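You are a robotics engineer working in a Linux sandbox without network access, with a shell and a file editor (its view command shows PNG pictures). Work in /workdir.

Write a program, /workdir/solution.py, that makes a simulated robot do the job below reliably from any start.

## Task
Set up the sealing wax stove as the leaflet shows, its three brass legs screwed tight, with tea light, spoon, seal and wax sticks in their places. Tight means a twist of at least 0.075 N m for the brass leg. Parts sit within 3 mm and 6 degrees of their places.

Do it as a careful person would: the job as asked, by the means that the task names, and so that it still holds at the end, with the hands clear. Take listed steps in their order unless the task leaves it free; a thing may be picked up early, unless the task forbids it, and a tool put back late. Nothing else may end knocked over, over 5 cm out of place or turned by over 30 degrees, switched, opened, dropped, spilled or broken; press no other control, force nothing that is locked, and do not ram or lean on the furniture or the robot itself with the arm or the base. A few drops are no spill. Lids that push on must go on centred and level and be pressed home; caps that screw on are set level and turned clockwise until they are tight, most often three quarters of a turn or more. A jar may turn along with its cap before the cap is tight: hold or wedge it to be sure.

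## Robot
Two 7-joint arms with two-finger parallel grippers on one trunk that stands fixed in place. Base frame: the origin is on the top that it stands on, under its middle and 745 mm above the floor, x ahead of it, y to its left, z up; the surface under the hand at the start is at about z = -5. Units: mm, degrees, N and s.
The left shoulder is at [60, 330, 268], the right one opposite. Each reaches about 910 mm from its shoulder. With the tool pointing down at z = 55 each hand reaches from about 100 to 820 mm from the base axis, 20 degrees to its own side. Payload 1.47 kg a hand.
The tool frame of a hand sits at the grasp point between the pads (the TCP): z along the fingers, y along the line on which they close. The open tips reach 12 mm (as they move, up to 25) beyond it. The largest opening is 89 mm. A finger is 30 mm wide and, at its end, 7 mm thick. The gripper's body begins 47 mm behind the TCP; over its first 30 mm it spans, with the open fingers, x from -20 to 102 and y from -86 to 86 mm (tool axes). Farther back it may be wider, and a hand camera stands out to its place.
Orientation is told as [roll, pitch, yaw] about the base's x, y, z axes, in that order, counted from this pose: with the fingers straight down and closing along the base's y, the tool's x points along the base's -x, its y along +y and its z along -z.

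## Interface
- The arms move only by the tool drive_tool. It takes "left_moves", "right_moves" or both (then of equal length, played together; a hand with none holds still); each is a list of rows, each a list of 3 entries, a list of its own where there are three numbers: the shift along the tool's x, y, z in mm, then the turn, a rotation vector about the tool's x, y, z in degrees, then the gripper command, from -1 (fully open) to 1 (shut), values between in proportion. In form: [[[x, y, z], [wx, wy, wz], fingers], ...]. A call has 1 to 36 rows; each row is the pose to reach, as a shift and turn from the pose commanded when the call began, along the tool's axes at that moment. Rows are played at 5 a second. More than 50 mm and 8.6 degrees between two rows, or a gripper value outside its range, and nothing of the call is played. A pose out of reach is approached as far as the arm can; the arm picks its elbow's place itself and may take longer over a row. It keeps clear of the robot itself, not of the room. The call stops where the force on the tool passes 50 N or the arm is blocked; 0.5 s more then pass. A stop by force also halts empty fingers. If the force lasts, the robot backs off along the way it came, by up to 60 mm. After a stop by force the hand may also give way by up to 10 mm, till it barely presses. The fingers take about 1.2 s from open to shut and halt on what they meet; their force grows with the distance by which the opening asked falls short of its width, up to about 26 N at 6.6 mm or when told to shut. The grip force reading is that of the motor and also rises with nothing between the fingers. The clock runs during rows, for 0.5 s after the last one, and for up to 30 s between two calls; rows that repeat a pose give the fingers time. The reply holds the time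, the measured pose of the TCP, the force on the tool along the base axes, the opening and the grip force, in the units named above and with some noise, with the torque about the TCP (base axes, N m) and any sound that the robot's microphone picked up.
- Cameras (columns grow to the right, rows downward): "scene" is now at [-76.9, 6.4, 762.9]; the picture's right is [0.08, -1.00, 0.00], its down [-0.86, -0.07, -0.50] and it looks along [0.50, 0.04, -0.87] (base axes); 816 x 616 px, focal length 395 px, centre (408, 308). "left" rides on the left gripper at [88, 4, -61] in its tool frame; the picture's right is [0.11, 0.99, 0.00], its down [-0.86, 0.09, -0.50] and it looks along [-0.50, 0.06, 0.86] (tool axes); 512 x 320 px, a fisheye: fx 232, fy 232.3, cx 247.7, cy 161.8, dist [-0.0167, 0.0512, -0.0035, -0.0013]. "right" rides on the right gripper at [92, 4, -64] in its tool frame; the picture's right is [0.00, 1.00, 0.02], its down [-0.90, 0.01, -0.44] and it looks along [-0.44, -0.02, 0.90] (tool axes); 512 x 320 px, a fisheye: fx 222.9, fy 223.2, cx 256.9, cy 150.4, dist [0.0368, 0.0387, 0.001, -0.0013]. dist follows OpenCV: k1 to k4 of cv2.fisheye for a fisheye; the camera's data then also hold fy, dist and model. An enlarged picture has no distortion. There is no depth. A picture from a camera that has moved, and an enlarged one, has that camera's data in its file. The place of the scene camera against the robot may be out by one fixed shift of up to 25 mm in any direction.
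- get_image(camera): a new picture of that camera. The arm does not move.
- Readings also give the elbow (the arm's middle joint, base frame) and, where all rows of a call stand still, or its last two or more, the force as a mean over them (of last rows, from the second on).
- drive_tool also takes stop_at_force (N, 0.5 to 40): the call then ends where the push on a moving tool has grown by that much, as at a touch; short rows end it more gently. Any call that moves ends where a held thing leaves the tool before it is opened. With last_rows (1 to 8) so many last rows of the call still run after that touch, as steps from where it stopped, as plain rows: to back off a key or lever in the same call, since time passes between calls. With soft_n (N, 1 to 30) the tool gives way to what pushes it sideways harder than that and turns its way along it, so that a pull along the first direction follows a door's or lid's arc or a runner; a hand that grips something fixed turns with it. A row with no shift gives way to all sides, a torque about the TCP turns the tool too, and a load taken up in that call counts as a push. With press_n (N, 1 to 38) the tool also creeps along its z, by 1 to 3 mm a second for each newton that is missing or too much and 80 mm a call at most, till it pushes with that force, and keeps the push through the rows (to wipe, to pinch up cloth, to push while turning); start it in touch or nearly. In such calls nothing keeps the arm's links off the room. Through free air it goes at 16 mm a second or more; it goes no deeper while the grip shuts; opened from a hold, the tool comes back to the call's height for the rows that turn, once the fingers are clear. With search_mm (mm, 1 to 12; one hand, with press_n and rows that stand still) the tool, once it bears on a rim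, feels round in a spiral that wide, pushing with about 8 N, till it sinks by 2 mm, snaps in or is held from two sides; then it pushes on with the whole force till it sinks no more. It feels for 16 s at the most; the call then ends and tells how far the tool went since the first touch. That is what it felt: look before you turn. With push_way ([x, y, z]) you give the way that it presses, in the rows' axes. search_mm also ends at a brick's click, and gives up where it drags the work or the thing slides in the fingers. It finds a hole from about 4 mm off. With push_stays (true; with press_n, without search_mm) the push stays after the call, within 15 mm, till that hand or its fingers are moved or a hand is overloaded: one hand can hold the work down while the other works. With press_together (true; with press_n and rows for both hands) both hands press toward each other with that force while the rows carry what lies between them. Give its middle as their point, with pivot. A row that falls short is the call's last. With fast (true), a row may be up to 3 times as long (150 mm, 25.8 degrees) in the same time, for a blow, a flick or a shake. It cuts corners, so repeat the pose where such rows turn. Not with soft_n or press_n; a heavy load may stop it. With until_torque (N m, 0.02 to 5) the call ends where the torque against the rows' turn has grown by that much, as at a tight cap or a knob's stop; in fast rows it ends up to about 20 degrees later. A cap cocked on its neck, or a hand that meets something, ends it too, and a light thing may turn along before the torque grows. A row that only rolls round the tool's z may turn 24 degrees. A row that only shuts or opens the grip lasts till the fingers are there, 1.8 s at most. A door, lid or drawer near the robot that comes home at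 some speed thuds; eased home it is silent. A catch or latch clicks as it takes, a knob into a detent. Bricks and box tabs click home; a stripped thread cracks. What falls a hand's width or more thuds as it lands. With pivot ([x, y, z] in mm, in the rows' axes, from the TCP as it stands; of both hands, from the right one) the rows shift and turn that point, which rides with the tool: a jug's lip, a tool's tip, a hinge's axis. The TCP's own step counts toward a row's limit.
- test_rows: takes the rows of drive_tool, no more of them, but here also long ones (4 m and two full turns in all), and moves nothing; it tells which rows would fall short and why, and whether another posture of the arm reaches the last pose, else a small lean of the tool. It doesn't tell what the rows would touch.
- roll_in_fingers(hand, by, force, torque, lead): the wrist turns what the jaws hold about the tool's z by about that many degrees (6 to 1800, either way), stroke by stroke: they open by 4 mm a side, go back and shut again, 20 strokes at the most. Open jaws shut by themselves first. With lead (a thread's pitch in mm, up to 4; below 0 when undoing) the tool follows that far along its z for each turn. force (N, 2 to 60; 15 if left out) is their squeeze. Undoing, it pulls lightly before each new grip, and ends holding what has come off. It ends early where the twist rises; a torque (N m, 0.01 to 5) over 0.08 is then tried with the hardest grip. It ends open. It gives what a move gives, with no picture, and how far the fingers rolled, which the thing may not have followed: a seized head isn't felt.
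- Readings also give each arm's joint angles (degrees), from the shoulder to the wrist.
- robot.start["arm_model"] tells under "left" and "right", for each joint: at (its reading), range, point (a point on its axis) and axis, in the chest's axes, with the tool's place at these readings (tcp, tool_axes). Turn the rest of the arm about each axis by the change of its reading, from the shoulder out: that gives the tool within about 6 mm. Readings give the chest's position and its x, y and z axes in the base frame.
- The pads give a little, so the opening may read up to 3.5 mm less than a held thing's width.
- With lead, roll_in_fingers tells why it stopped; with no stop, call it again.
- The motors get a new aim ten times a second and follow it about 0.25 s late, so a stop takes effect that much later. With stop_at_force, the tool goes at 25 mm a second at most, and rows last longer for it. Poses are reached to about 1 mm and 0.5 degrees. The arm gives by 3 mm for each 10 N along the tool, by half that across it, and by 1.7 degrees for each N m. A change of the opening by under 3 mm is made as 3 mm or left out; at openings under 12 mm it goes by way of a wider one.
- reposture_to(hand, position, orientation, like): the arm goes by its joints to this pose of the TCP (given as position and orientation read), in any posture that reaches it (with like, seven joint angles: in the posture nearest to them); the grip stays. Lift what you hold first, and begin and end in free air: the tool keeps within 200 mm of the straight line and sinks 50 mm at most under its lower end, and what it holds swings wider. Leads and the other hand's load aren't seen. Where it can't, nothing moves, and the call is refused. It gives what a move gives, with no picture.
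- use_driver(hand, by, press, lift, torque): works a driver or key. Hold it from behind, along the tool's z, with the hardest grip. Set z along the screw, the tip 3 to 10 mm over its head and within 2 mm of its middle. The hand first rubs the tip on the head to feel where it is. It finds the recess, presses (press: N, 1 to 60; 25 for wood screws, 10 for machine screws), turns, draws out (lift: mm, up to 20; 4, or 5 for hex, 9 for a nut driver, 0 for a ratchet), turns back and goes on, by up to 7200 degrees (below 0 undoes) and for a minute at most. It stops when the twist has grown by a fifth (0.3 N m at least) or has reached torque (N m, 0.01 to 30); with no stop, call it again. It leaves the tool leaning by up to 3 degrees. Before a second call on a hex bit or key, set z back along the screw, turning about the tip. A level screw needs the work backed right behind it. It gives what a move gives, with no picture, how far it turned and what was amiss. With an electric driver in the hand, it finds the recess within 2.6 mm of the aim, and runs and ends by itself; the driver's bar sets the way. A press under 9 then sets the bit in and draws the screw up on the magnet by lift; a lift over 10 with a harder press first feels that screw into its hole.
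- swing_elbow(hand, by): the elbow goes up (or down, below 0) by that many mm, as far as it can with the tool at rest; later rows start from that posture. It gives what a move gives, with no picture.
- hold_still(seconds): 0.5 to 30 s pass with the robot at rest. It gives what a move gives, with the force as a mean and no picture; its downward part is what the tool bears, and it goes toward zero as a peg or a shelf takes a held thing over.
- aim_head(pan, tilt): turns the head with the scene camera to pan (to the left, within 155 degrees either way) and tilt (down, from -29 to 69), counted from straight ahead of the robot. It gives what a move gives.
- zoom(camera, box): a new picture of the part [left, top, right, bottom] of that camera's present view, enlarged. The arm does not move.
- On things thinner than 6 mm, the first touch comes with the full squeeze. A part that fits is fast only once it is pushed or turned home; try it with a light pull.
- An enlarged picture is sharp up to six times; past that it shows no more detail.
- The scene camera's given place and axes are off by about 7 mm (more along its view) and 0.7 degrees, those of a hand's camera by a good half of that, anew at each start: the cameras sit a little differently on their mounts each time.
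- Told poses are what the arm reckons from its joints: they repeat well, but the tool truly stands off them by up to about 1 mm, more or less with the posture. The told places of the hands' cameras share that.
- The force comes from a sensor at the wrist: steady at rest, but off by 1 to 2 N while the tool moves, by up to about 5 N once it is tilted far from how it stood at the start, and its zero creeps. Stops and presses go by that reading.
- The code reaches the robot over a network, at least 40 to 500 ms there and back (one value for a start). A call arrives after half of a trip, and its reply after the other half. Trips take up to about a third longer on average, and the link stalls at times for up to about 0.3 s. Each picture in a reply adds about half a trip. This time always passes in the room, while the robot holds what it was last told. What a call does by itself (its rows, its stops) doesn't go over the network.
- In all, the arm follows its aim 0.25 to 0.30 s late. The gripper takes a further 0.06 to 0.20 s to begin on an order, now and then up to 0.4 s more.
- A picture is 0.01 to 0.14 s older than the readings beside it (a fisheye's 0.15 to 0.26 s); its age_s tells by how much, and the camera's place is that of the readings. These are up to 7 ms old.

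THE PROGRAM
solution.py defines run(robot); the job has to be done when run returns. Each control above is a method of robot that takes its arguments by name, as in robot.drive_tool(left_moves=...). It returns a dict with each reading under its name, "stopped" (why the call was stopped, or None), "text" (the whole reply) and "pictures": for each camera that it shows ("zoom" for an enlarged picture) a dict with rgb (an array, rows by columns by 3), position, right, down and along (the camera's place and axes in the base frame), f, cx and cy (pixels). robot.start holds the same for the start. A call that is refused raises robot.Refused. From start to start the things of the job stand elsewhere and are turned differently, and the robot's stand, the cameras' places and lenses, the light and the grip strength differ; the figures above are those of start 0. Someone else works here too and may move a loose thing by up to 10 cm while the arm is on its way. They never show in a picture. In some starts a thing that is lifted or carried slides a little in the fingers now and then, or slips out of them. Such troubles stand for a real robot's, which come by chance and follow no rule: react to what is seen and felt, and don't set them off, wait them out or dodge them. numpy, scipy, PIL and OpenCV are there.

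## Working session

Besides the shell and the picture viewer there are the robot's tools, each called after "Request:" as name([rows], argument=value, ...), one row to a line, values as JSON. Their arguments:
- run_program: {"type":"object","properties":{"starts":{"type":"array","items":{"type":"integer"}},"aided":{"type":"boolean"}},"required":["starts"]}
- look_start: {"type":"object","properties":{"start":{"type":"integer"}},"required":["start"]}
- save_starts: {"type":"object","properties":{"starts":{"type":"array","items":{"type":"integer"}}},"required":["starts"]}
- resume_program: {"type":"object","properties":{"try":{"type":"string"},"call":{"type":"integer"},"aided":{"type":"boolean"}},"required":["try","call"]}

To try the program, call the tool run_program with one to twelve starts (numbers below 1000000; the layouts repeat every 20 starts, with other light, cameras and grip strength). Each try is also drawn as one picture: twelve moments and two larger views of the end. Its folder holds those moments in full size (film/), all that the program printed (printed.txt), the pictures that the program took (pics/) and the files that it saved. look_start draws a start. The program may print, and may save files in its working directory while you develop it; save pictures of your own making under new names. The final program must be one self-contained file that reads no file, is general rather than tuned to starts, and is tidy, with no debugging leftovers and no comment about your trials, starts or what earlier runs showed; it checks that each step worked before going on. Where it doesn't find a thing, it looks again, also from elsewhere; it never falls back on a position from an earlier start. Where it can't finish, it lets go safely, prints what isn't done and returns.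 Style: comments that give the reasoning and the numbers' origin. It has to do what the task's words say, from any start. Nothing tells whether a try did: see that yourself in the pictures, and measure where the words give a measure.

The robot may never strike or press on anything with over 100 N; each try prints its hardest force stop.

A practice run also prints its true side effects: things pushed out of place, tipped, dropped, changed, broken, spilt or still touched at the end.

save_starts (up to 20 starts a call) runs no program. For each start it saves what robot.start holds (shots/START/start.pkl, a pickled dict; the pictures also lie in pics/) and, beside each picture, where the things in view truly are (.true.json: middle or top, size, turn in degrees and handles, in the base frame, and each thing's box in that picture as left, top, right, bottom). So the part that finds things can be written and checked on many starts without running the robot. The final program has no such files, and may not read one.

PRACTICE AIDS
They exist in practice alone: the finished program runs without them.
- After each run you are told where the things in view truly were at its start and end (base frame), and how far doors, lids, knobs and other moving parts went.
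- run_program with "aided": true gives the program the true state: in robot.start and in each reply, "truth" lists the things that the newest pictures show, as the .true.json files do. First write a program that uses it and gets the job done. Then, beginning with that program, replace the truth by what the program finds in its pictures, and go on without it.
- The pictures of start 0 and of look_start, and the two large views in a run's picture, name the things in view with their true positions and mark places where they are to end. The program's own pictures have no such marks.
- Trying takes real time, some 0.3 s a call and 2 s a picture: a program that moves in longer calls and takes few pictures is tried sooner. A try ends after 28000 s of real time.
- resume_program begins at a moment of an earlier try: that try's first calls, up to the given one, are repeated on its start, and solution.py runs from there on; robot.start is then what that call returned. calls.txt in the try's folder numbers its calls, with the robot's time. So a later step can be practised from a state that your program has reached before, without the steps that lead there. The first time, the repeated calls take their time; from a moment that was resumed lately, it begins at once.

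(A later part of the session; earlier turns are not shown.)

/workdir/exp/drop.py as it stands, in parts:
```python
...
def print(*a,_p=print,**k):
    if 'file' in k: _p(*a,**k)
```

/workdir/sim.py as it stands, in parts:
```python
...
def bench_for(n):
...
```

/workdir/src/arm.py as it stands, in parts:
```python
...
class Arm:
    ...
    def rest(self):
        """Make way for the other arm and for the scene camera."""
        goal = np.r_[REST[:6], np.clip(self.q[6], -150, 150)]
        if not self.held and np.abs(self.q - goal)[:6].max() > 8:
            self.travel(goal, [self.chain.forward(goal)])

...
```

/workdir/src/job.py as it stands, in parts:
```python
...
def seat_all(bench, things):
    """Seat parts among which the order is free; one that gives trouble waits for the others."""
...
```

```bash
cd /workdir && cat sim.py; ls runs | tail -20
```

```text
"""kinematic dry run: python sim.py layouts | drops N"""
import dev
from dev import *
from multiprocessing import Pool
FITS=[(e[2],e[5],e[0]) for e in pickle.load(open('pics/fits.pkl','rb'))]
if not os.path.exists('starts.pkl'):
    S={}
    for n in range(20):
        st=load(n)['start']; S[n]={k:v for k,v in st.items()}
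    pickle.dump(S,open('starts.pkl','wb'))
STARTS=pickle.load(open('starts.pkl','rb'))
def keepout(T):
    p=T[:3,3]; H=carried(T,hand_spheres(WIDE))
    return min(np.linalg.norm([p[0]-60,abs(p[1])-330,min(p[2]-59,0)])-94,np.hypot(*p[:2])-86+max(0,p[2]-58),gaps(H[H[:,3]>8],TRUNK[5:]).min())
class Fake:
    class Refused(Exception): pass
    def __init__(s,n):
        s.start=STARTS[n]; s.ch={h:Chain(s.start,h) for h in('left','right')}; s.q={h:np.array(s.start[h+'_joint angles']) for h in s.ch}; s.w={h:88.7 for h in s.ch}; s.n=0; s.top=0; s.minroom=99; s.rng=np.random.default_rng(n)
    def reply(s,text=''):
        s.n+=1; r=dict(stopped=None,text=text)
        for h in s.ch:
            T=s.ch[h].forward(s.q[h]); r.update({h+'_position':T[:3,3],h+'_orientation':orientation_of(T[:3,:3]),h+'_joint angles':s.q[h].copy(),h+'_grip_width':s.w[h]})
        return r
    def watch(s,h,Q):
        a=[a for a in s.b.arms if a.hand==h][0]; Q=np.array(Q)
        if a.held: s.top=max(s.top,(s.ch[h].forward(Q)@a.grip)[:,2,3].max())
        if s.n>12: s.minroom=min(s.minroom,gaps(arm_spheres(s.ch[h],Q,1),s.b.solids()).min())
    def reposture_to(s,hand,position,orientation,like):
        if s.rng.random()<.1: raise s.Refused('no way')
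        T=pose(position,axes_of(orientation)); q=s.ik(hand,np.array(like),T); s.watch(hand,np.linspace(s.q[hand],q,8)); s.q[hand]=q; return s.reply()
    def ik(s,h,q,T):
        c=s.ch[h]
        for _ in range(4):
            M=c.links(q); t=M[-1]@c.tool; ax=np.array([m[:3,:3]@a for m,a in zip(M,c.axis)]); arms=t[:3,3]-[apply(m,p) for m,p in zip(M,c.point)]
            J=np.c_[np.radians(np.cross(ax,arms)),ax].T; e=np.r_[(T-t)[:3,3],rotvec(T[:3,:3]@t[:3,:3].T)]
            if np.abs(e).max()<.02: break
            d=J.T@np.linalg.solve(J@J.T+1e-3*np.eye(6),e); bad=(q+d>c.high)|(q+d<c.low)
            if bad.any(): J=J*~bad; d=J.T@np.linalg.solve(J@J.T+1e-3*np.eye(6),e)
            q=np.clip(q+d,c.low,c.high)
        return q
    def drive_tool(s,**kw):
        h='left' if 'left_moves' in kw else 'right'; rows=kw[h+'_moves']; T0=s.ch[h].forward(s.q[h]); Q=[]; last=T0
        assert len(rows)<=36
        for sh,rv,g in rows:
            T=T0@pose(sh,from_rotvec(rv))
            assert np.linalg.norm((T-last)[:3,3])<50 and np.linalg.norm(rotvec(T[:3,:3]@last[:3,:3].T))<8.6,'long row'
            last=T
            if keepout(T)>0: s.q[h]=s.ik(h,s.q[h],T)
            Q.append(s.q[h])
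        s.watch(h,Q); w=np.interp(-g,-np.array(COMMANDS),OPENINGS); s.w[h]=max(w,s.block.get(h,0))
        return s.reply('out of reach' if np.linalg.norm((s.ch[h].forward(s.q[h])-T)[:3,3])>1 else '')
    def test_rows(s,**kw):
        h='left' if 'left_moves' in kw else 'right'; sh,rv,g=kw[h+'_moves'][-1]; T=s.ch[h].forward(s.q[h])@pose(sh,from_rotvec(rv)); H=carried(T,hand_spheres(WIDE)); s.asked=getattr(s,'asked',0)+1
        return dict(stopped=None,text='no clear posture' if keepout(T)<-8 else 'ok')
    def hold_still(s,seconds): return s.reply()
def bench_for(n):
    r=Fake(n); r.block={}; b=Bench(r); r.b=b; c=CAL[n]; b.lay_out(c['F'],c['s']); b.things=unpack(b.base)
    tags=['bra']*3+['tea','woo','mel','sea','red','blu']; F=[(t,at) for t,at,e in FITS if t.split()[0]==str(n) and e<8]
    for t,g in zip(b.things,tags):
        for i,(u,at) in enumerate(F):
            if u.split()[1]==g and all(o.pose is None or np.linalg.norm((o.pose-at)[:3,3])>6 for o in b.things): t.pose=at; break
        else: t.pose=pose([3000,0,0]); t.done=True
    def loc(t):
        if type(t) is Spoon and t.pose[2,0]>.7: t.pose=pose(t.pose[:3,3]*[1,1,0]+b.floors[0].top*Z,rot(Z,np.degrees(np.arctan2(t.pose[1,0],t.pose[0,0]))))@t.resting(t.stands[0])
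        b.hover(carried(t.pose,t.spheres())[:,:3],but=t)
    b.locate=loc; b.check_others=lambda t:None; b.check_base=lambda:None
    return r,b
LOG=[]
_pick=dev.pick
def fpick(bench,thing,q,arm,way,grip,width,opening):
    bench.robot.block={arm.hand:width-.5}; bench.robot.top=0; LOG.append('%s%s'%(thing.name.split()[-1][:3] if 'wax' not in thing.name else thing.name[:3],arm.hand[0].upper())+'%d'%np.degrees(np.arccos(min(1,-way[2][2,2])))); _pick(bench,thing,q,arm,way,grip,width,opening)
def fweigh(bench,arm,seating):
    LOG[-1]+='>%d'%np.degrees(np.arccos(min(1,-arm.aim[2,2])))+'@%d'%bench.robot.top+('' if (arm.aim@arm.grip)[2,2]>.9 else 'lie'); return np.zeros(3)
def fscrew(arm,leg): leg.done=True
def fnote(*a):
    if a[0]=='choice' and os.environ.get('C'): LOG.append('c%d:%s'%(a[1],a[2] and int(a[2])))
    if a[0] in('TROUBLE','replan'): LOG.append('!'+(str(a[1]) if a[0]=='TROUBLE' else 'replan'))
dev.pick=fpick; dev.weigh_up=fweigh; dev.last_look=lambda *a:np.zeros(3); dev.is_seated=lambda *a:True; dev.screw=fscrew; dev.note=fnote; dev.print=lambda *a:None
def layout(n):
    t0=time.time(); r,b=bench_for(n); LOG.clear(); b.rest(); T=b.things; miss=[t.name for t in T if t.done]
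    try:
        for g in (T[:3],T[3:4],T[4:5],T[5:6],T[6:7],T[7:]): dev.seat_all(b,g)
    except Trouble as e: LOG.append('GAVE UP %s'%e)
    return '%d %.0fs n%d room%.0f %s %s'%(n,time.time()-t0,r.n,r.minroom,miss or '',' '.join(l for l in LOG if not re.match(r'\w+[LR][01]>0@1[0-3]\d$',l)))
def drop(k):
    t0=time.time(); rng=np.random.default_rng(k); n=k%20; r,b=bench_for(n); LOG.clear(); T=b.things; i=[0,1,2,2,6,7,8,3,4,5][k//20%10]
    for t in T[:i]: t.pose=t.seat; t.done=True
    t=T[i]; t.done=False; home=t.centre if t.centre[0]<999 else t.seat[:3,3]; t.pose=None; b.rest()
    for _ in range(9999):
        axes=t.stands[-1]; h=t.resting(axes)[2,3]/t.scale; p=home+rng.random()**2*(t.seat[:3,3]-home)+np.r_[rng.normal(0,60 if i<3 else 30,2),0]
        at=pose([p[0],p[1],0],rot(Z,rng.uniform(0,360)))@pose(Z*h*t.scale-axes@t.middle*[1,1,0],axes); L=levels(apply(at,t.points),b.floors)
        at=shifted(at,Z*L.max())
        if np.ptp(L)<1 and 0<gaps(np.r_[np.c_[apply(at,t.points),0*t.points[:,0]],carried(at,t.spheres())*[1,1,1,.68]],[s for s in b.solids() if s not in b.floors or s.top>L.max()+1]).min()<(3 if k>=1000 else 99): break
    t.pose=at; c=t.centre
    try: dev.seat_all(b,[t])
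    except Trouble as e: LOG.append('GAVE UP')
    return '%d %.0fs room%.0f %s %s'%(k,time.time()-t0,r.minroom,apply(inv(b.base.pose),c).round(),' '.join(LOG)[:200])
def kept(a):
    n,j=a; t0=time.time(); k=keep(n)[j]; r,b=bench_for(n%20); LOG.clear(); b.lay_out(k['base'],k['s']); b.things=unpack(b.base)
    for t,p,d in zip(b.things,k['poses'],k['done']): t.pose,t.done=p,d
    t=b.things[k['i']]; V=kviews(k); b.rest()
    if k['tag']=='locate': t.pose=b.measure(t,V,[triangulate(t,V,t.pose,b.floors,b.solids(t))])[1]
    else: t.pose=b.measure(t,V,search_perched(t,V,np.array(k['truth']['centre'])+np.mgrid[-20:21:4,-20:21:4,-20:21:4].reshape(3,-1).T,b.solids()))[1]
    s='tilt%.0f'%np.degrees(np.arccos(t.pose[2,2]))
    try: dev.seat_all(b,[t])
    except Trouble as e: LOG.append('GAVE UP')
    return '%s %.0fs %s %s'%(a,time.time()-t0,s,' '.join(LOG).replace('no hand can bring the','nh').replace(' to its seat','')[:200])
def gutter(k):
    t0=time.time(); rng=np.random.default_rng(k); n=k%20; r,b=bench_for(n); LOG.clear(); T=b.things; t=T[2]
    for u in T[:2]: u.pose=u.seat; u.done=True
    b.rest(); s=t.scale; F=pose(b.on_board((0,20,-34)),b.board.pose[:3,:3]); y=rng.uniform(160*s+7.5*s,max(160*s+7.5*s,169))
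    t.pose=F@pose((rng.uniform(-200,200),y,0),rot(Z,rng.choice([0,180])))@t.resting(LYING); t.done=False; c=t.centre
    try: dev.seat_all(b,[t])
    except Trouble as e: LOG.append('GAVE UP')
    return '%d %.0fs s%.2f %s %s'%(k,time.time()-t0,s,apply(inv(F),c).round(),' '.join(LOG).replace('no hand can bring the brass leg to its seat','')[:150])
def foot(k):
    t0=time.time(); rng=np.random.default_rng(k); n=k%20; r,b=bench_for(n); LOG.clear(); T=b.things; t=T[2]
    for u in T[:2]: u.pose=u.seat; u.done=True
    t.pose=None; b.rest()
    for _ in range(9999):
        ang=rng.uniform(-110,20); rad=rng.uniform(70,80) if k<1000 else rng.uniform(78,125); turn=rng.uniform(0,360)
        at=pose(np.r_[60,330,b.floors[1].top]+rot(Z,ang)@X*rad,rot(Z,ang+turn))@shifted(t.resting(LYING),-LYING@t.middle*[1,1,0])
        if gaps(carried(at,np.r_[beads((0,0,4),(0,0,42),7,2),[[0,0,51,3]]]*t.scale),[s for s in b.solids() if s is not b.floors[1]]).min()>-.5: break
    t.pose=at; t.done=False
    try: dev.seat_all(b,[t])
    except Trouble as e: LOG.append('GAVE UP')
    s=' '.join(LOG).replace('no hand can bring the brass leg to its seat','nh').replace('!replan ','').replace("the fingers met something beside the brass leg",'met').replace("hand's way down is ",'').replace('arm does not keep to its ','').replace('the ','')
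    return '%d %.0fs ang%.0f r%.0f z%.0f turn%.0f %s %s'%(k,time.time()-t0,ang,rad,b.floors[1].top,turn,'FAIL' if 'GAVE' in s else '',s[:130])
if __name__=='__main__':
    f=dict(layouts=layout,drops=drop,kept=kept,gutter=gutter,foot=foot)[sys.argv[1]]
    for l in Pool(2).imap(f,eval(sys.argv[2])): print(l,flush=True)
027_start316
027_start317
027_start318
027_start319
028_start401
028_start403
028_start406
028_start408
028_start409
028_start411
028_start412
028_start413
028_start414
028_start415
028_start416
028_start419
030_start420
030_start421
031_start415
032_start234
```

```bash
cd /workdir && grep -n -E "replan|TROUBLE|pick|put " runs/028_start408/log.txt | head -30 | cut -c1-260; cat > y16.py <<'E'
import sim,dev
from sim import *
def fn(*a):
    if a[0] in('replan','pick','put','TROUBLE','choice'): print(*a)
dev.note=fn
np.set_printoptions(precision=0,suppress=True,linewidth=200)
r,b=bench_for(8); b.rest(); dev.seat_all(b,b.things[:3])
E
python y16.py | cut -c1-220 | head -30
```

```text
99:#108 pick brass leg left [157.99 224.97  35.31] [ -0.   -28.42  91.02] open 30.14 q [ 68.19 -31.25  -1.75 164.93 -11.7   73.32 -16.  ]
111:#120 put brass leg False [374.42 148.53  35.24] [ -0. -28.  80.] open 30.14 q [ 45.1    4.41  -2.59 137.16 -27.72  57.6  -38.5 ]
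133:#142 pick brass leg left [378.78 179.61  31.85] [ 0.   60.53 81.26] open 30.14 q [ -12.4    10.18    0.31  143.3    58.56   72.39 -154.  ]
145:#154 put brass leg False [311.78 157.8   45.78] [ -0. -30. 160.] open 30.14 q [ 28.97   4.23   1.61 134.08   5.46  71.34   7.5 ]
167:#176 pick brass leg left [292.32 164.96  48.14] [  -0.18   -0.09 -155.84] open 30.14 q [ 36.16 -31.51  -0.75 159.19  -0.51  52.51  60.  ]
179:#188 put brass leg True [271.91  78.49  68.85] [  -0.      0.   -136.01] open 30.14 q [ 48.9  -22.38   0.98 151.02   0.48  51.35  93.5 ]
229:#240 pick brass leg left [191.2   -0.59  35.11] [ -0.   -28.19  69.85] open 22.14 q [ 77.39   9.23   1.39 125.3  -15.31  70.74 -23.  ]
244:#255 put brass leg False [311.82 246.38  43.83] [ 0. 62. 40.] open 30.14 q [  -6.94   17.51   -0.69  131.23   28.35   89.26 -164.  ]
268:#279 pick brass leg right [293.76 232.01  48.13] [ -0.01   0.15 -86.07] open 30.14 q [ 68.39  30.61  -1.25  88.13   0.82  61.15 -27.  ]
281:#292 put brass leg True [299.23  28.89  68.84] [ -0.    -0.   149.13] open 30.14 q [ 50.54  -2.19   5.76 131.53   0.29  50.65  87.  ]
326:#339 pick brass leg right [ 132.45 -121.62   34.4 ] [  0.    45.84 172.87] open 30.14 q [ 93.42 -21.35  23.28 165.58 -33.51  64.74 143.5 ]
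330:#342 replan [ 68.4 -30.4  51.4 166.8 -19.2  58.7 131.6] [ 93.42 -21.35  23.28 165.58 -33.51  64.74 143.5 ]
332:#343 replan [ 68.2 -30.3  51.5 166.8 -19.1  58.6 131.6] [ 93.42 -21.35  23.28 165.58 -33.51  64.74 143.5 ]
334:#344 replan [ 68.3 -30.4  51.5 166.8 -19.   58.7 131.4] [ 93.42 -21.35  23.28 165.58 -33.51  64.74 143.5 ]
336:#345 replan [ 68.  -30.3  51.8 166.8 -19.   58.6 131.5] [ 93.42 -21.35  23.28 165.58 -33.51  64.74 143.5 ]
338:#346 replan [ 67.9 -30.4  51.8 166.8 -19.   58.5 131.3] [ 93.42 -21.35  23.28 165.58 -33.51  64.74 143.5 ]
339:#346 TROUBLE the right arm does not keep to its way
361:#370 pick brass leg right [ 145.93 -123.33   36.68] [  0.   -44.92  -7.32] open 30.14 q [111.89 -22.64   0.4  166.55 -41.18  68.39 -33.5 ]
375:#384 put brass leg False [317.31 222.19  38.47] [  0.  45. -20.] open 30.14 q [  50.31   47.72    0.08   76.05   42.72   78.71 -127.  ]
404:#413 pick brass leg right [293.12 231.18  48.15] [-0.06 -0.37 10.39] open 30.14 q [  69.64   30.4    -2.59   88.46    1.1    61.01 -123.5 ]
418:#427 put brass leg True [242.09  29.61  68.85] [  -0.      0.   -135.93] open 30.14 q [ 62.32  -7.4    0.84 137.21   0.15  50.19  19.  ]
465:#476 pick tea light left [419.36  50.38  38.06] [ 0.09  0.14 44.31] open 51.82 q [ 38.05   5.85  -0.22 128.92   0.21  45.34 -98.  ]
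476:#487 put tea light True [278.65  41.02  51.18] [ -0.    -0.   149.07] open 51.82 q [ 54.93 -14.25  -2.01 145.84  -0.65  48.4   22.5 ]
515:#530 pick stove ring left [312.55 340.96  15.81] [-1.7   8.9  77.25] open 88.70 q [  -8.47  -31.35   -1.78  167.95   11.09   45.81 -120.5 ]
526:#541 put stove ring True [270.46  45.68  83.59] [  -0.      0.   -105.84] open 88.70 q [ 52.86 -13.89   0.64 148.85   0.22  45.04 127.5 ]
560:#579 pick spoon right [ 379.65 -218.96   35.16] [-1.77 -8.13 74.19] open 18.37 q [ 15.99 -20.04   0.03 158.64  10.18  36.01 114.  ]
571:#590 put spoon True [269.7  -11.86 103.77] [ 0.   -0.   89.08] open 26.37 q [ 53.75 -10.96   2.83 142.02   0.71  48.93 147.  ]
625:#647 pick seal left [124.38 -27.12  23.9 ] [ 0.   45.   -0.25] open 38.62 q [  53.12   12.17    1.98  129.34   36.93   72.36 -147.5 ]
638:#660 put seal False [384.47 121.38  35.19] [  0.  45. -80.] open 38.62 q [ 49.09  25.12  -2.71 111.78 -22.16  83.22 157.  ]
667:#688 pick seal left [371.77 190.62  29.41] [-0.   64.8  99.97] open 38.62 q [ -21.3     1.52    2.73  157.24   72.55   69.59 -157.5 ]
replan [ 77. -43. -35. 135. -24.  79. -85.] [   0.  -25.    0.  125.    0.   80. -132.]
choice 0 84.47583764493623
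pick brass leg left [193.   4.  35.] [  0. -27.  70.] open 22.157912301497532 q [ 77.   8.   1. 127. -15.  70. -24.]
put brass leg False [311. 247.  39.] [ 0. 62. 40.] open 30.157912301497532 q [  -9.   18.    1.  131.   28.   88. -164.]
choice 0 42.443211893136734
pick brass leg right [293. 231.  48.] [  0.  -0. 160.] open 30.157912301497532 q [66. 31.  1. 88. -1. 61. 88.]
put brass leg True [272.  79.  69.] [  -0.    0. -136.] open 30.157912301497532 q [ 59.   3.   3. 125.  -0.  52.  18.]
choice 0 98.25009583314753
pick brass leg right [ 134. -122.   35.] [ -0.  44. 173.] open 30.157912301497532 q [ 94. -23.  21. 166. -33.  64. 142.]
replan [ 65. -35.  54. 168. -14.  57. 126.] [ 94. -23.  21. 166. -33.  64. 142.]
replan [ 65. -35.  54. 168. -14.  57. 126.] [ 94. -23.  21. 166. -33.  64. 142.]
replan [ 65. -35.  54. 168. -14.  57. 126.] [ 94. -23.  21. 166. -33.  64. 142.]
replan [ 65. -35.  54. 168. -14.  57. 126.] [ 94. -23.  21. 166. -33.  64. 142.]
replan [ 65. -35.  54. 168. -14.  57. 126.] [ 94. -23.  21. 166. -33.  64. 142.]
TROUBLE the right arm does not keep to its way
choice 0 115.33183883177779
pick brass leg right [ 147. -123.   37.] [  0. -44.  -7.] open 30.157912301497532 q [108. -23.   4. 167. -40.  67. -35.]
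put brass leg False [398.  -9.  38.] [  0.  45. 100.] open 30.157912301497532 q [ 56.  35.   2.  96. -29.  87. 150.]
choice 0 40.46089565724208
pick brass leg left [403. -34.  48.] [  0.  -0. -95.] open 30.157912301497532 q [ 43.  11.   4. 117.  -1.  52. 132.]
put brass leg True [300.  29.  69.] [  -0.    0. -136.] open 30.157912301497532 q [ 53. -11.  -1. 141.  -0.  50.  96.]
```

```bash
cd /workdir && cat src/view.py src/calib.py
```

```text
# A colour is (log red/green, log blue/green, log lightness), counted from the marble's white. Each material spans a
# range of these, in light and in the hand's shadow; brass also mirrors the green mat.
MATERIALS = {
    "brass": [(-0.75, 0.42), (-3.0, -0.7), (-3.0, 1.0)],
    "copper": [(0.38, 0.62), (-1.1, -0.35), (-2.2, 0.5)],
    "red wax": [(0.55, 2.0), (-0.5, 0.2), (-2.2, 0.2)],
    "blue wax": [(-0.9, 0.0), (0.17, 1.2), (-2.2, 0.2)],
    "white": [(-0.07, 0.07), (-0.16, 0.08), (-1.2, 0.6)],
    "dark wood": [(0.11, 0.36), (-0.36, 0.0), (-2.2, -0.6)],
    "light wood": [(0.17, 0.34), (-0.6, -0.22), (-1.6, 0.0)],
    "mat": [(-0.8, -0.22), (-0.4, 0.05), (-2.5, -0.3)],
    "any": [(-np.inf, np.inf)] * 3,
}
MATERIALS = {name: np.array(ranges, np.float32) for name, ranges in MATERIALS.items()}


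def likeness(colours, material):
    """1 for colours within the material's range, falling off softly outside it."""
    beyond = np.maximum(np.maximum(material[..., 0] - colours, colours - material[..., 1]), 0)
    return np.exp(-(beyond**2) @ np.float32([0.08, 0.13, 0.25]) ** -2)


def edginess(inner, outer, material):
    """From 0 to 1, how much two colours look like the inside and the outside of an edge of that material."""
    step = np.sqrt((inner - outer) ** 2 @ np.float32([1, 1, 0.3]))
    match = (0.2 + 0.8 * likeness(inner, material)) * (1 - 0.55 * likeness(outer, material))
    return step / (step + 0.15) * np.where(np.isinf(material[..., 0, 0]), 0.85, match)


class Camera:
    """What is found out about a camera: how it truly sits against its told pose, and what white looks like to it."""

    def __init__(self, name, picture):
        self.name, self.lens = name, picture
        self.mount = np.eye(4)
        self.white = np.full(3, np.log(170))

    def box(self, told, centre, radius):
        """The box in the plain picture that holds a ball, with the camera at the told pose."""
        middle = apply(inv(told @ self.mount), centre)
        local = middle + radius * rot(middle, np.arange(0, 360, 30)) @ unit(np.cross(middle, Y))
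        flat = local[:, :2] / np.maximum(local[:, 2:], 1.0)
        if self.lens.get("model") == "fisheye":
            tangent = np.linalg.norm(flat, axis=1, keepdims=True)
            angle = np.arctan(tangent)
            flat = flat / tangent * angle * np.polyval(np.r_[self.lens["dist"][::-1], 1], angle**2)
        pixels = flat * self.lens["f"] + [self.lens["cx"], self.lens["cy"]]
        size = np.array(self.lens["rgb"].shape[1::-1])
        span = np.clip(np.ptp(pixels, axis=0), 104, size)  # a smaller box would be enlarged past its sharpness
        low = np.clip((pixels.min(0) + pixels.max(0) - span) / 2, 0, size - span)
        return [int(v) for v in np.r_[low, low + span]]


class View:
    """A picture without distortion, with its camera's told pose and the spheres of the arms that may hide things."""

    def __init__(self, picture, camera, arms=np.zeros((0, 4))):
        self.rgb, self.camera, self.arms = picture["rgb"], camera, arms
        self.f, self.centre = picture["f"], np.array([picture["cx"], picture["cy"]]) - 0.5
        self.told = camera_pose(picture)
        self.plain = cv2.GaussianBlur(self.rgb.astype(np.float32), (0, 0), 0.8) + 6  # the offset quiets dark grain
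        self.balance()

    def balance(self):
        """Logarithms make a colour's ratios the same in light and in shadow."""
        r, g, b = cv2.split(np.log(self.plain) - self.camera.white.astype(np.float32))
        self.colours = cv2.merge([r - g, b - g, np.maximum(np.maximum(r, g), b)])

    @property
    def pose(self):
        return self.told @ self.camera.mount

    @property
    def eye(self):
        return self.pose[:3, 3]

    def project(self, points):
        t = self.pose
        local = (np.asarray(points, float) - t[:3, 3]) @ t[:3, :3]
        return self.centre + self.f * local[..., :2] / np.maximum(local[..., 2:], 1.0)

    def on_level(self, pixels, height):
        flat = (np.asarray(pixels, float) - self.centre) / self.f
        rays = np.concatenate([flat, np.ones_like(flat[..., :1])], -1) @ self.pose[:3, :3].T
        return self.eye + rays * (height - self.eye[2]) / np.minimum(rays[..., 2:], -1e-3)

    def inside(self, pixels, border=2):
        return ((pixels >= border) & (pixels < np.array(self.rgb.shape[1::-1]) - 1 - border)).all(-1)

    def scale(self, point):
        """Pixels to the millimetre at a point."""
        return self.f / max((point - self.eye) @ self.pose[:3, 2], 10)

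    def sees(self, points, solids=()):
        """Which points lie in the picture with no arm and none of the solids in front of them."""
        return self.inside(self.project(points), 4) & in_sight(self.eye, points, self.arms, solids)

    def edges(self, pixels, inward, materials, reach):
        """The best edge within reach of each pixel, along its normal: (pixels, edginess).

        The materials pick the edge. The plain colours then place it, as logarithms would shift a blurred edge
        toward its darker side.
        """
        def across(image, half):
            return sample(image, pixels[:, None] + inward[:, None] * np.linspace(-half, half, 4 * half + 1)[:, None])

        reach = int(np.clip(reach, 2, 90))
        offsets = np.linspace(-reach, reach, 4 * reach + 1)
        colours = across(self.colours, reach + 2)
        values = edginess(colours[:, 8:], colours[:, :-8], materials[:, None])
        best = (values * (1 - 0.4 * (offsets / reach) ** 2)).argmax(1)
        pixels = pixels + inward * offsets[best, None]
        plain = across(self.plain, 4)
        profile = np.einsum("nmc,nc->nm", plain, plain[:, -4:].mean(1) - plain[:, :4].mean(1))
        rise = np.maximum(profile[:, 2:] - profile[:, :-2], 1e-3) ** 3
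        pixels = pixels + inward * (rise @ np.linspace(-3.5, 3.5, 15) / rise.sum(1))[:, None]
        return pixels, values[np.arange(len(best)), best]


def in_sight(eye, points, spheres, solids=()):
    """Which points have neither a sphere nor a solid between them and the eye."""
    rays, centres = points - eye, spheres[:, :3] - eye
    ahead = unit(rays) @ centres.T
    along = np.clip(ahead, 0, np.linalg.norm(rays, axis=1)[:, None])
    covered = (centres**2).sum(1) - 2 * along * ahead + along**2 < spheres[:, 3] ** 2
    covered &= np.linalg.norm(centres, axis=1) > spheres[:, 3] + 20  # not by the camera's own housing
    steps = np.r_[2:30:2, 30:130:5, 130:900:15]
    probes = points[:, None] - unit(rays)[:, None] * steps[steps < np.linalg.norm(rays[0]) * 0.8][:, None]
    return ~covered.any(1) & (gaps(as_spheres(probes), solids, 1.0) > 0).all(1)


def sample(image, pixels):
    """The image's values at pixels (n, m, 2), between the pixel centres too."""
    return cv2.remap(image, pixels.astype(np.float32), None, cv2.INTER_LINEAR, borderMode=cv2.BORDER_REPLICATE)


def camera_pose(picture):
    axes = np.array([picture["right"], picture["down"], picture["along"]]).T
    return pose(picture["position"], Rotation.from_matrix(axes).as_matrix())


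def outline(thing, view, at, count):
    """The edges that the view would show of a thing at a pose: (its own points, inward normals, materials).

    They are the border of its convex pieces taken together, and the whole border of each mark and hole.
    """
    figures, (pieces, marks, holes) = [], thing.figures(view, at)
    for material, points in pieces + marks + holes:
        pixels = view.project(apply(at, points))
        k = cv2.convexHull(pixels.astype(np.float32), returnPoints=False)[:, 0]
        k = np.r_[k, k[0]]
        sides = np.diff(pixels[k], axis=0) + 1e-9
        way = np.r_[0, np.cumsum(np.linalg.norm(sides, axis=1))]
        figures.append((material, points[k], pixels[k[:-1]], unit(sides) @ [[0, 1], [-1, 0]], way))
    spacing = sum(figure[4][-1] for figure in figures) / count
    found = []
    for i, (material, points, _, inward, way) in enumerate(figures):
        stops = np.arange(spacing / 2, way[-1], spacing)
        points = np.stack([np.interp(stops, way, column) for column in points.T], 1)
        pixels, keep = view.project(apply(at, points)), np.ones(len(stops), bool)
        for j, (_, _, corners, normals, _) in enumerate(figures[:len(pieces)]):
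            if j != i < len(pieces):
                keep &= (pixels @ normals.T - (corners * normals).sum(1)).min(1) < -1
        sign = 1 if i < len(figures) - len(holes) else -1
        found.append((points[keep], sign * inward[np.searchsorted(way, stops[keep]) - 1],
                      np.tile(MATERIALS[material], (keep.sum(), 1, 1))))
    return [np.concatenate(column) for column in zip(*found)]


def rate(thing, view, at, shifts, slack, solids=None):
    """How well the thing's edges show, give or take slack mm, at a pose moved by each of the shifts.

    Given solids, edges that they or the arms hide count only a little against it.
    """
    points, inward, materials = outline(thing, view, at, 70 if np.size(shifts) > 3 else thing.detail)
    points = apply(at, points)
    seen = np.ones(len(points), bool) if solids is None else view.sees(points, solids)
    pixels = view.project(points + np.reshape(shifts, (-1, 1, 3)))
    step = inward * max(slack * view.scale(points[0]), 2.0)
    values = edginess(sample(view.colours, pixels + step), sample(view.colours, pixels - step), materials)
    return (values * view.inside(pixels)) @ seen / (0.8 * seen.sum() + 0.2 * len(seen))


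def align(arrange, spread, reaches, solids=()):
    """Find the numbers x, about spread from zero, for which the edges of things best meet those in the pictures.

    arrange(x) gives a list of (thing, view, pose). Each round looks for edges within the next reach (mm) and takes
    a few Gauss-Newton steps in which stray edges count ever less.
    """
    x, spread = np.zeros(len(spread)), np.array(spread, float)
    for reach in reaches:
        sightings = []
        for thing, view, at in arrange(x):
            points, inward, materials = outline(thing, view, at, thing.detail)
            world = apply(at, points)
            scale = view.scale(world.mean(0))
            pixels, values = view.edges(view.project(world), inward, materials, reach * scale)
            weights = np.sqrt(np.clip(2 * values - 0.16, 0, 1) * view.sees(world, solids))
            sightings.append((points, pixels, inward / max(0.6, reach * scale / 5), weights))
        trust = np.concatenate([sighting[3] for sighting in sightings])

        def misfits(numbers):
            return np.concatenate([((view.project(apply(at, points)) - pixels) * inward).sum(1) for
                                   (_, view, at), (points, pixels, inward, _) in zip(arrange(numbers), sightings)])

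        slope = np.array([misfits(x + nudge) - misfits(x - nudge) for nudge in np.eye(len(x)) * 0.005]).T * 100
        for _ in range(4):
            now = misfits(x)
            weights = 0.4 * trust / np.sqrt(1 + now**2)  # neighbouring edge points err together, hence the 0.4
            x = x - np.linalg.lstsq(np.r_[slope * weights[:, None], np.diag(1 / spread)],
                                    np.r_[now * weights, x / spread], rcond=None)[0]
    arrange(x)
    return x


def fit(thing, views, at, spread, solids=(), reaches=(4, 2.5, 1.5, 1), axes=np.eye(3)):
    """The thing's pose near at; spread tells how far it may shift along and turn about the axes.

    An arm stands a little off its told pose, differently in each posture, so each of several views may stray.
    """
    def moved(x):
        middle = apply(at, thing.middle)
        return pose(middle + axes @ x[:3], from_rotvec(axes @ x[3:6])) @ shifted(at, -middle)

    def arrange(x):
        return [(thing, view, shifted(moved(x), view.told[:3, :2] @ stray))
                for view, stray in zip(views, x[6:].reshape(-1, 2))]

    strays = [0.4 if len(views) > 1 else 0.001] * 2 * len(views)
    return moved(align(arrange, list(spread) + strays, reaches, solids))


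def sized(frame, scale):
    return frame @ np.diag([scale, scale, scale, 1])


USUAL_SCALE = 0.96
MAT_TINT = (-0.48, 0, -0.15)  # the logarithms of the mat's red and blue against the marble's, at equal green
USUAL_TOP = 28.0  # the bench lies at about z = -5, the board is 12 mm thick and the base 22


def guess_white(view):
    """A first white for a view's camera, whatever its cast: the least red colour in the picture is the mat's."""
    colours = np.log(cv2.blur(view.plain, (5, 5))).reshape(-1, 3)
    tints = (colours - colours[:, 1:2])[colours[:, 1] > np.log(35)]
    mat = np.median(tints[tints[:, 0] <= np.percentile(tints[:, 0], 2)], 0)
    view.camera.white = np.log(170) + mat - MAT_TINT
    view.balance()


def rough_base(view):
    """The base's frame, to a few centimetres, from the outline of the green board in a scene picture."""
    guess_white(view)
    green = (likeness(view.colours, MATERIALS["mat"]) > 0.7).astype(np.uint8)
    pixels = np.argwhere(cv2.morphologyEx(green, cv2.MORPH_OPEN, np.ones((5, 5))))[:, ::-1]
    points = view.on_level(pixels, USUAL_TOP - 22)[:, :2]
    if len(points) < 2000:
        raise Trouble("the green board is not in view")
    points = points[np.linalg.norm(points - np.median(points, 0), axis=1) < 480]
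    (x, y), (a, b), angle = cv2.minAreaRect(points.astype(np.float32))
    yaw = wrap(angle + 90 * (a > b), 180) - 90  # its length runs to the robot's right
    return pose((x, y, USUAL_TOP), rot(Z, yaw)) @ pose((0, -20, 0))


def seek_base(base, view, guess, turn):
    """The pose in which the base's edges show best, near a guess and within turn degrees of it."""
    shifts = np.array(list(product(range(-100, 101, 4), range(-120, 121, 4), [0])))
    tried = []
    for yaw in range(-turn, turn + 1, 2):
        at = guess @ pose(axes=rot(Z, yaw))
        ratings = rate(base, view, at, shifts, 6) + rate(base, view, at, shifts, 3)
        tried.append((ratings.max(), shifted(at, shifts[ratings.argmax()])))
    return fit(base, [view], max(tried, key=first)[1], (20, 20, 0.01, 0.01, 0.01, 5), reaches=(10, 8))


def spot_base(view, guess):
    """The base's frame as one view shows it, near a guess; its marble also sets that camera's white."""
    guess_white(view)
    at = seek_base(Base("base", USUAL_SCALE), view, guess, 8)
    marble = apply(at, list(product((-92, -70, -10, 10, 25), (-42, -30, 30, 42), [0])))
    colours = np.log(sample(view.plain, view.project(marble)[None])[0])
    view.camera.white = np.median(colours - colours[:, 1:2], 0) + np.percentile(colours[:, 1], 80)
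    view.balance()
    return at


def calibrate(hand_views, scene_views, guess, top=None):
    """Fit the base's frame and scale together with the mounts of the cameras; gives (frame, scale).

    A hand camera's mount shows in views with the hand turned different ways. Only its place along the fingers does
    not: that needs top, the height of the base as the fingers felt it.
    """
    base, board = Base("base", 1), Board("board", 1)
    views = hand_views + scene_views
    cameras = list({view.camera: None for view in views})
    spotted = [spot_base(view, guess) for view in views]
    start = pose(np.median([at[:3, 3] for at in spotted[:len(hand_views)]], 0), spotted[0][:3, :3])
    start[2, 3] = start[2, 3] if top is None else top
    scene = scene_views[-1]
    scene_shift = scene.camera.mount[:3, 3] + (start - spotted[-1])[:3, 3] @ scene.told[:3, :3]

    def frame_and_scale(x):
        return shifted(start @ pose(axes=rot(Z, x[3])), x[:3]), USUAL_SCALE + x[4] / 100

    def arrange(x):
        at = sized(*frame_and_scale(x))
        mounts, strays = np.split(x[5:], [6 * len(cameras)])
        for camera, mount in zip(cameras, mounts.reshape(-1, 6)):
            camera.mount = pose(mount[:3] + scene_shift * (camera is scene.camera), from_rotvec(mount[3:]))
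        return ([(base, view, shifted(at, stray)) for view, stray in zip(hand_views, strays.reshape(-1, 3))]
                + [(thing, view, at) for view in scene_views for thing in (base, board)])

    # The spreads are the errors that the robot's description gives, the arm's own stray in each posture last.
    spread = ([20, 20, 6 if top is None else 0.01, 3, 4] + [3, 3, 3, 0.3, 0.3, 0.3] * (len(cameras) - 1)
              + [15, 15, 15, 0.6, 0.6, 0.6] + [0.4] * 3 * len(hand_views))
    x = align(arrange, spread, (14, 10, 7, 5, 3, 2, 1.5, 1.5))
    if min(rate(thing, view, at, [0, 0, 0], 1.0, [])[0] for thing, view, at in arrange(x) if thing is base) < 0.35:
        raise Trouble("the base does not show clearly")
    return frame_and_scale(x)
```

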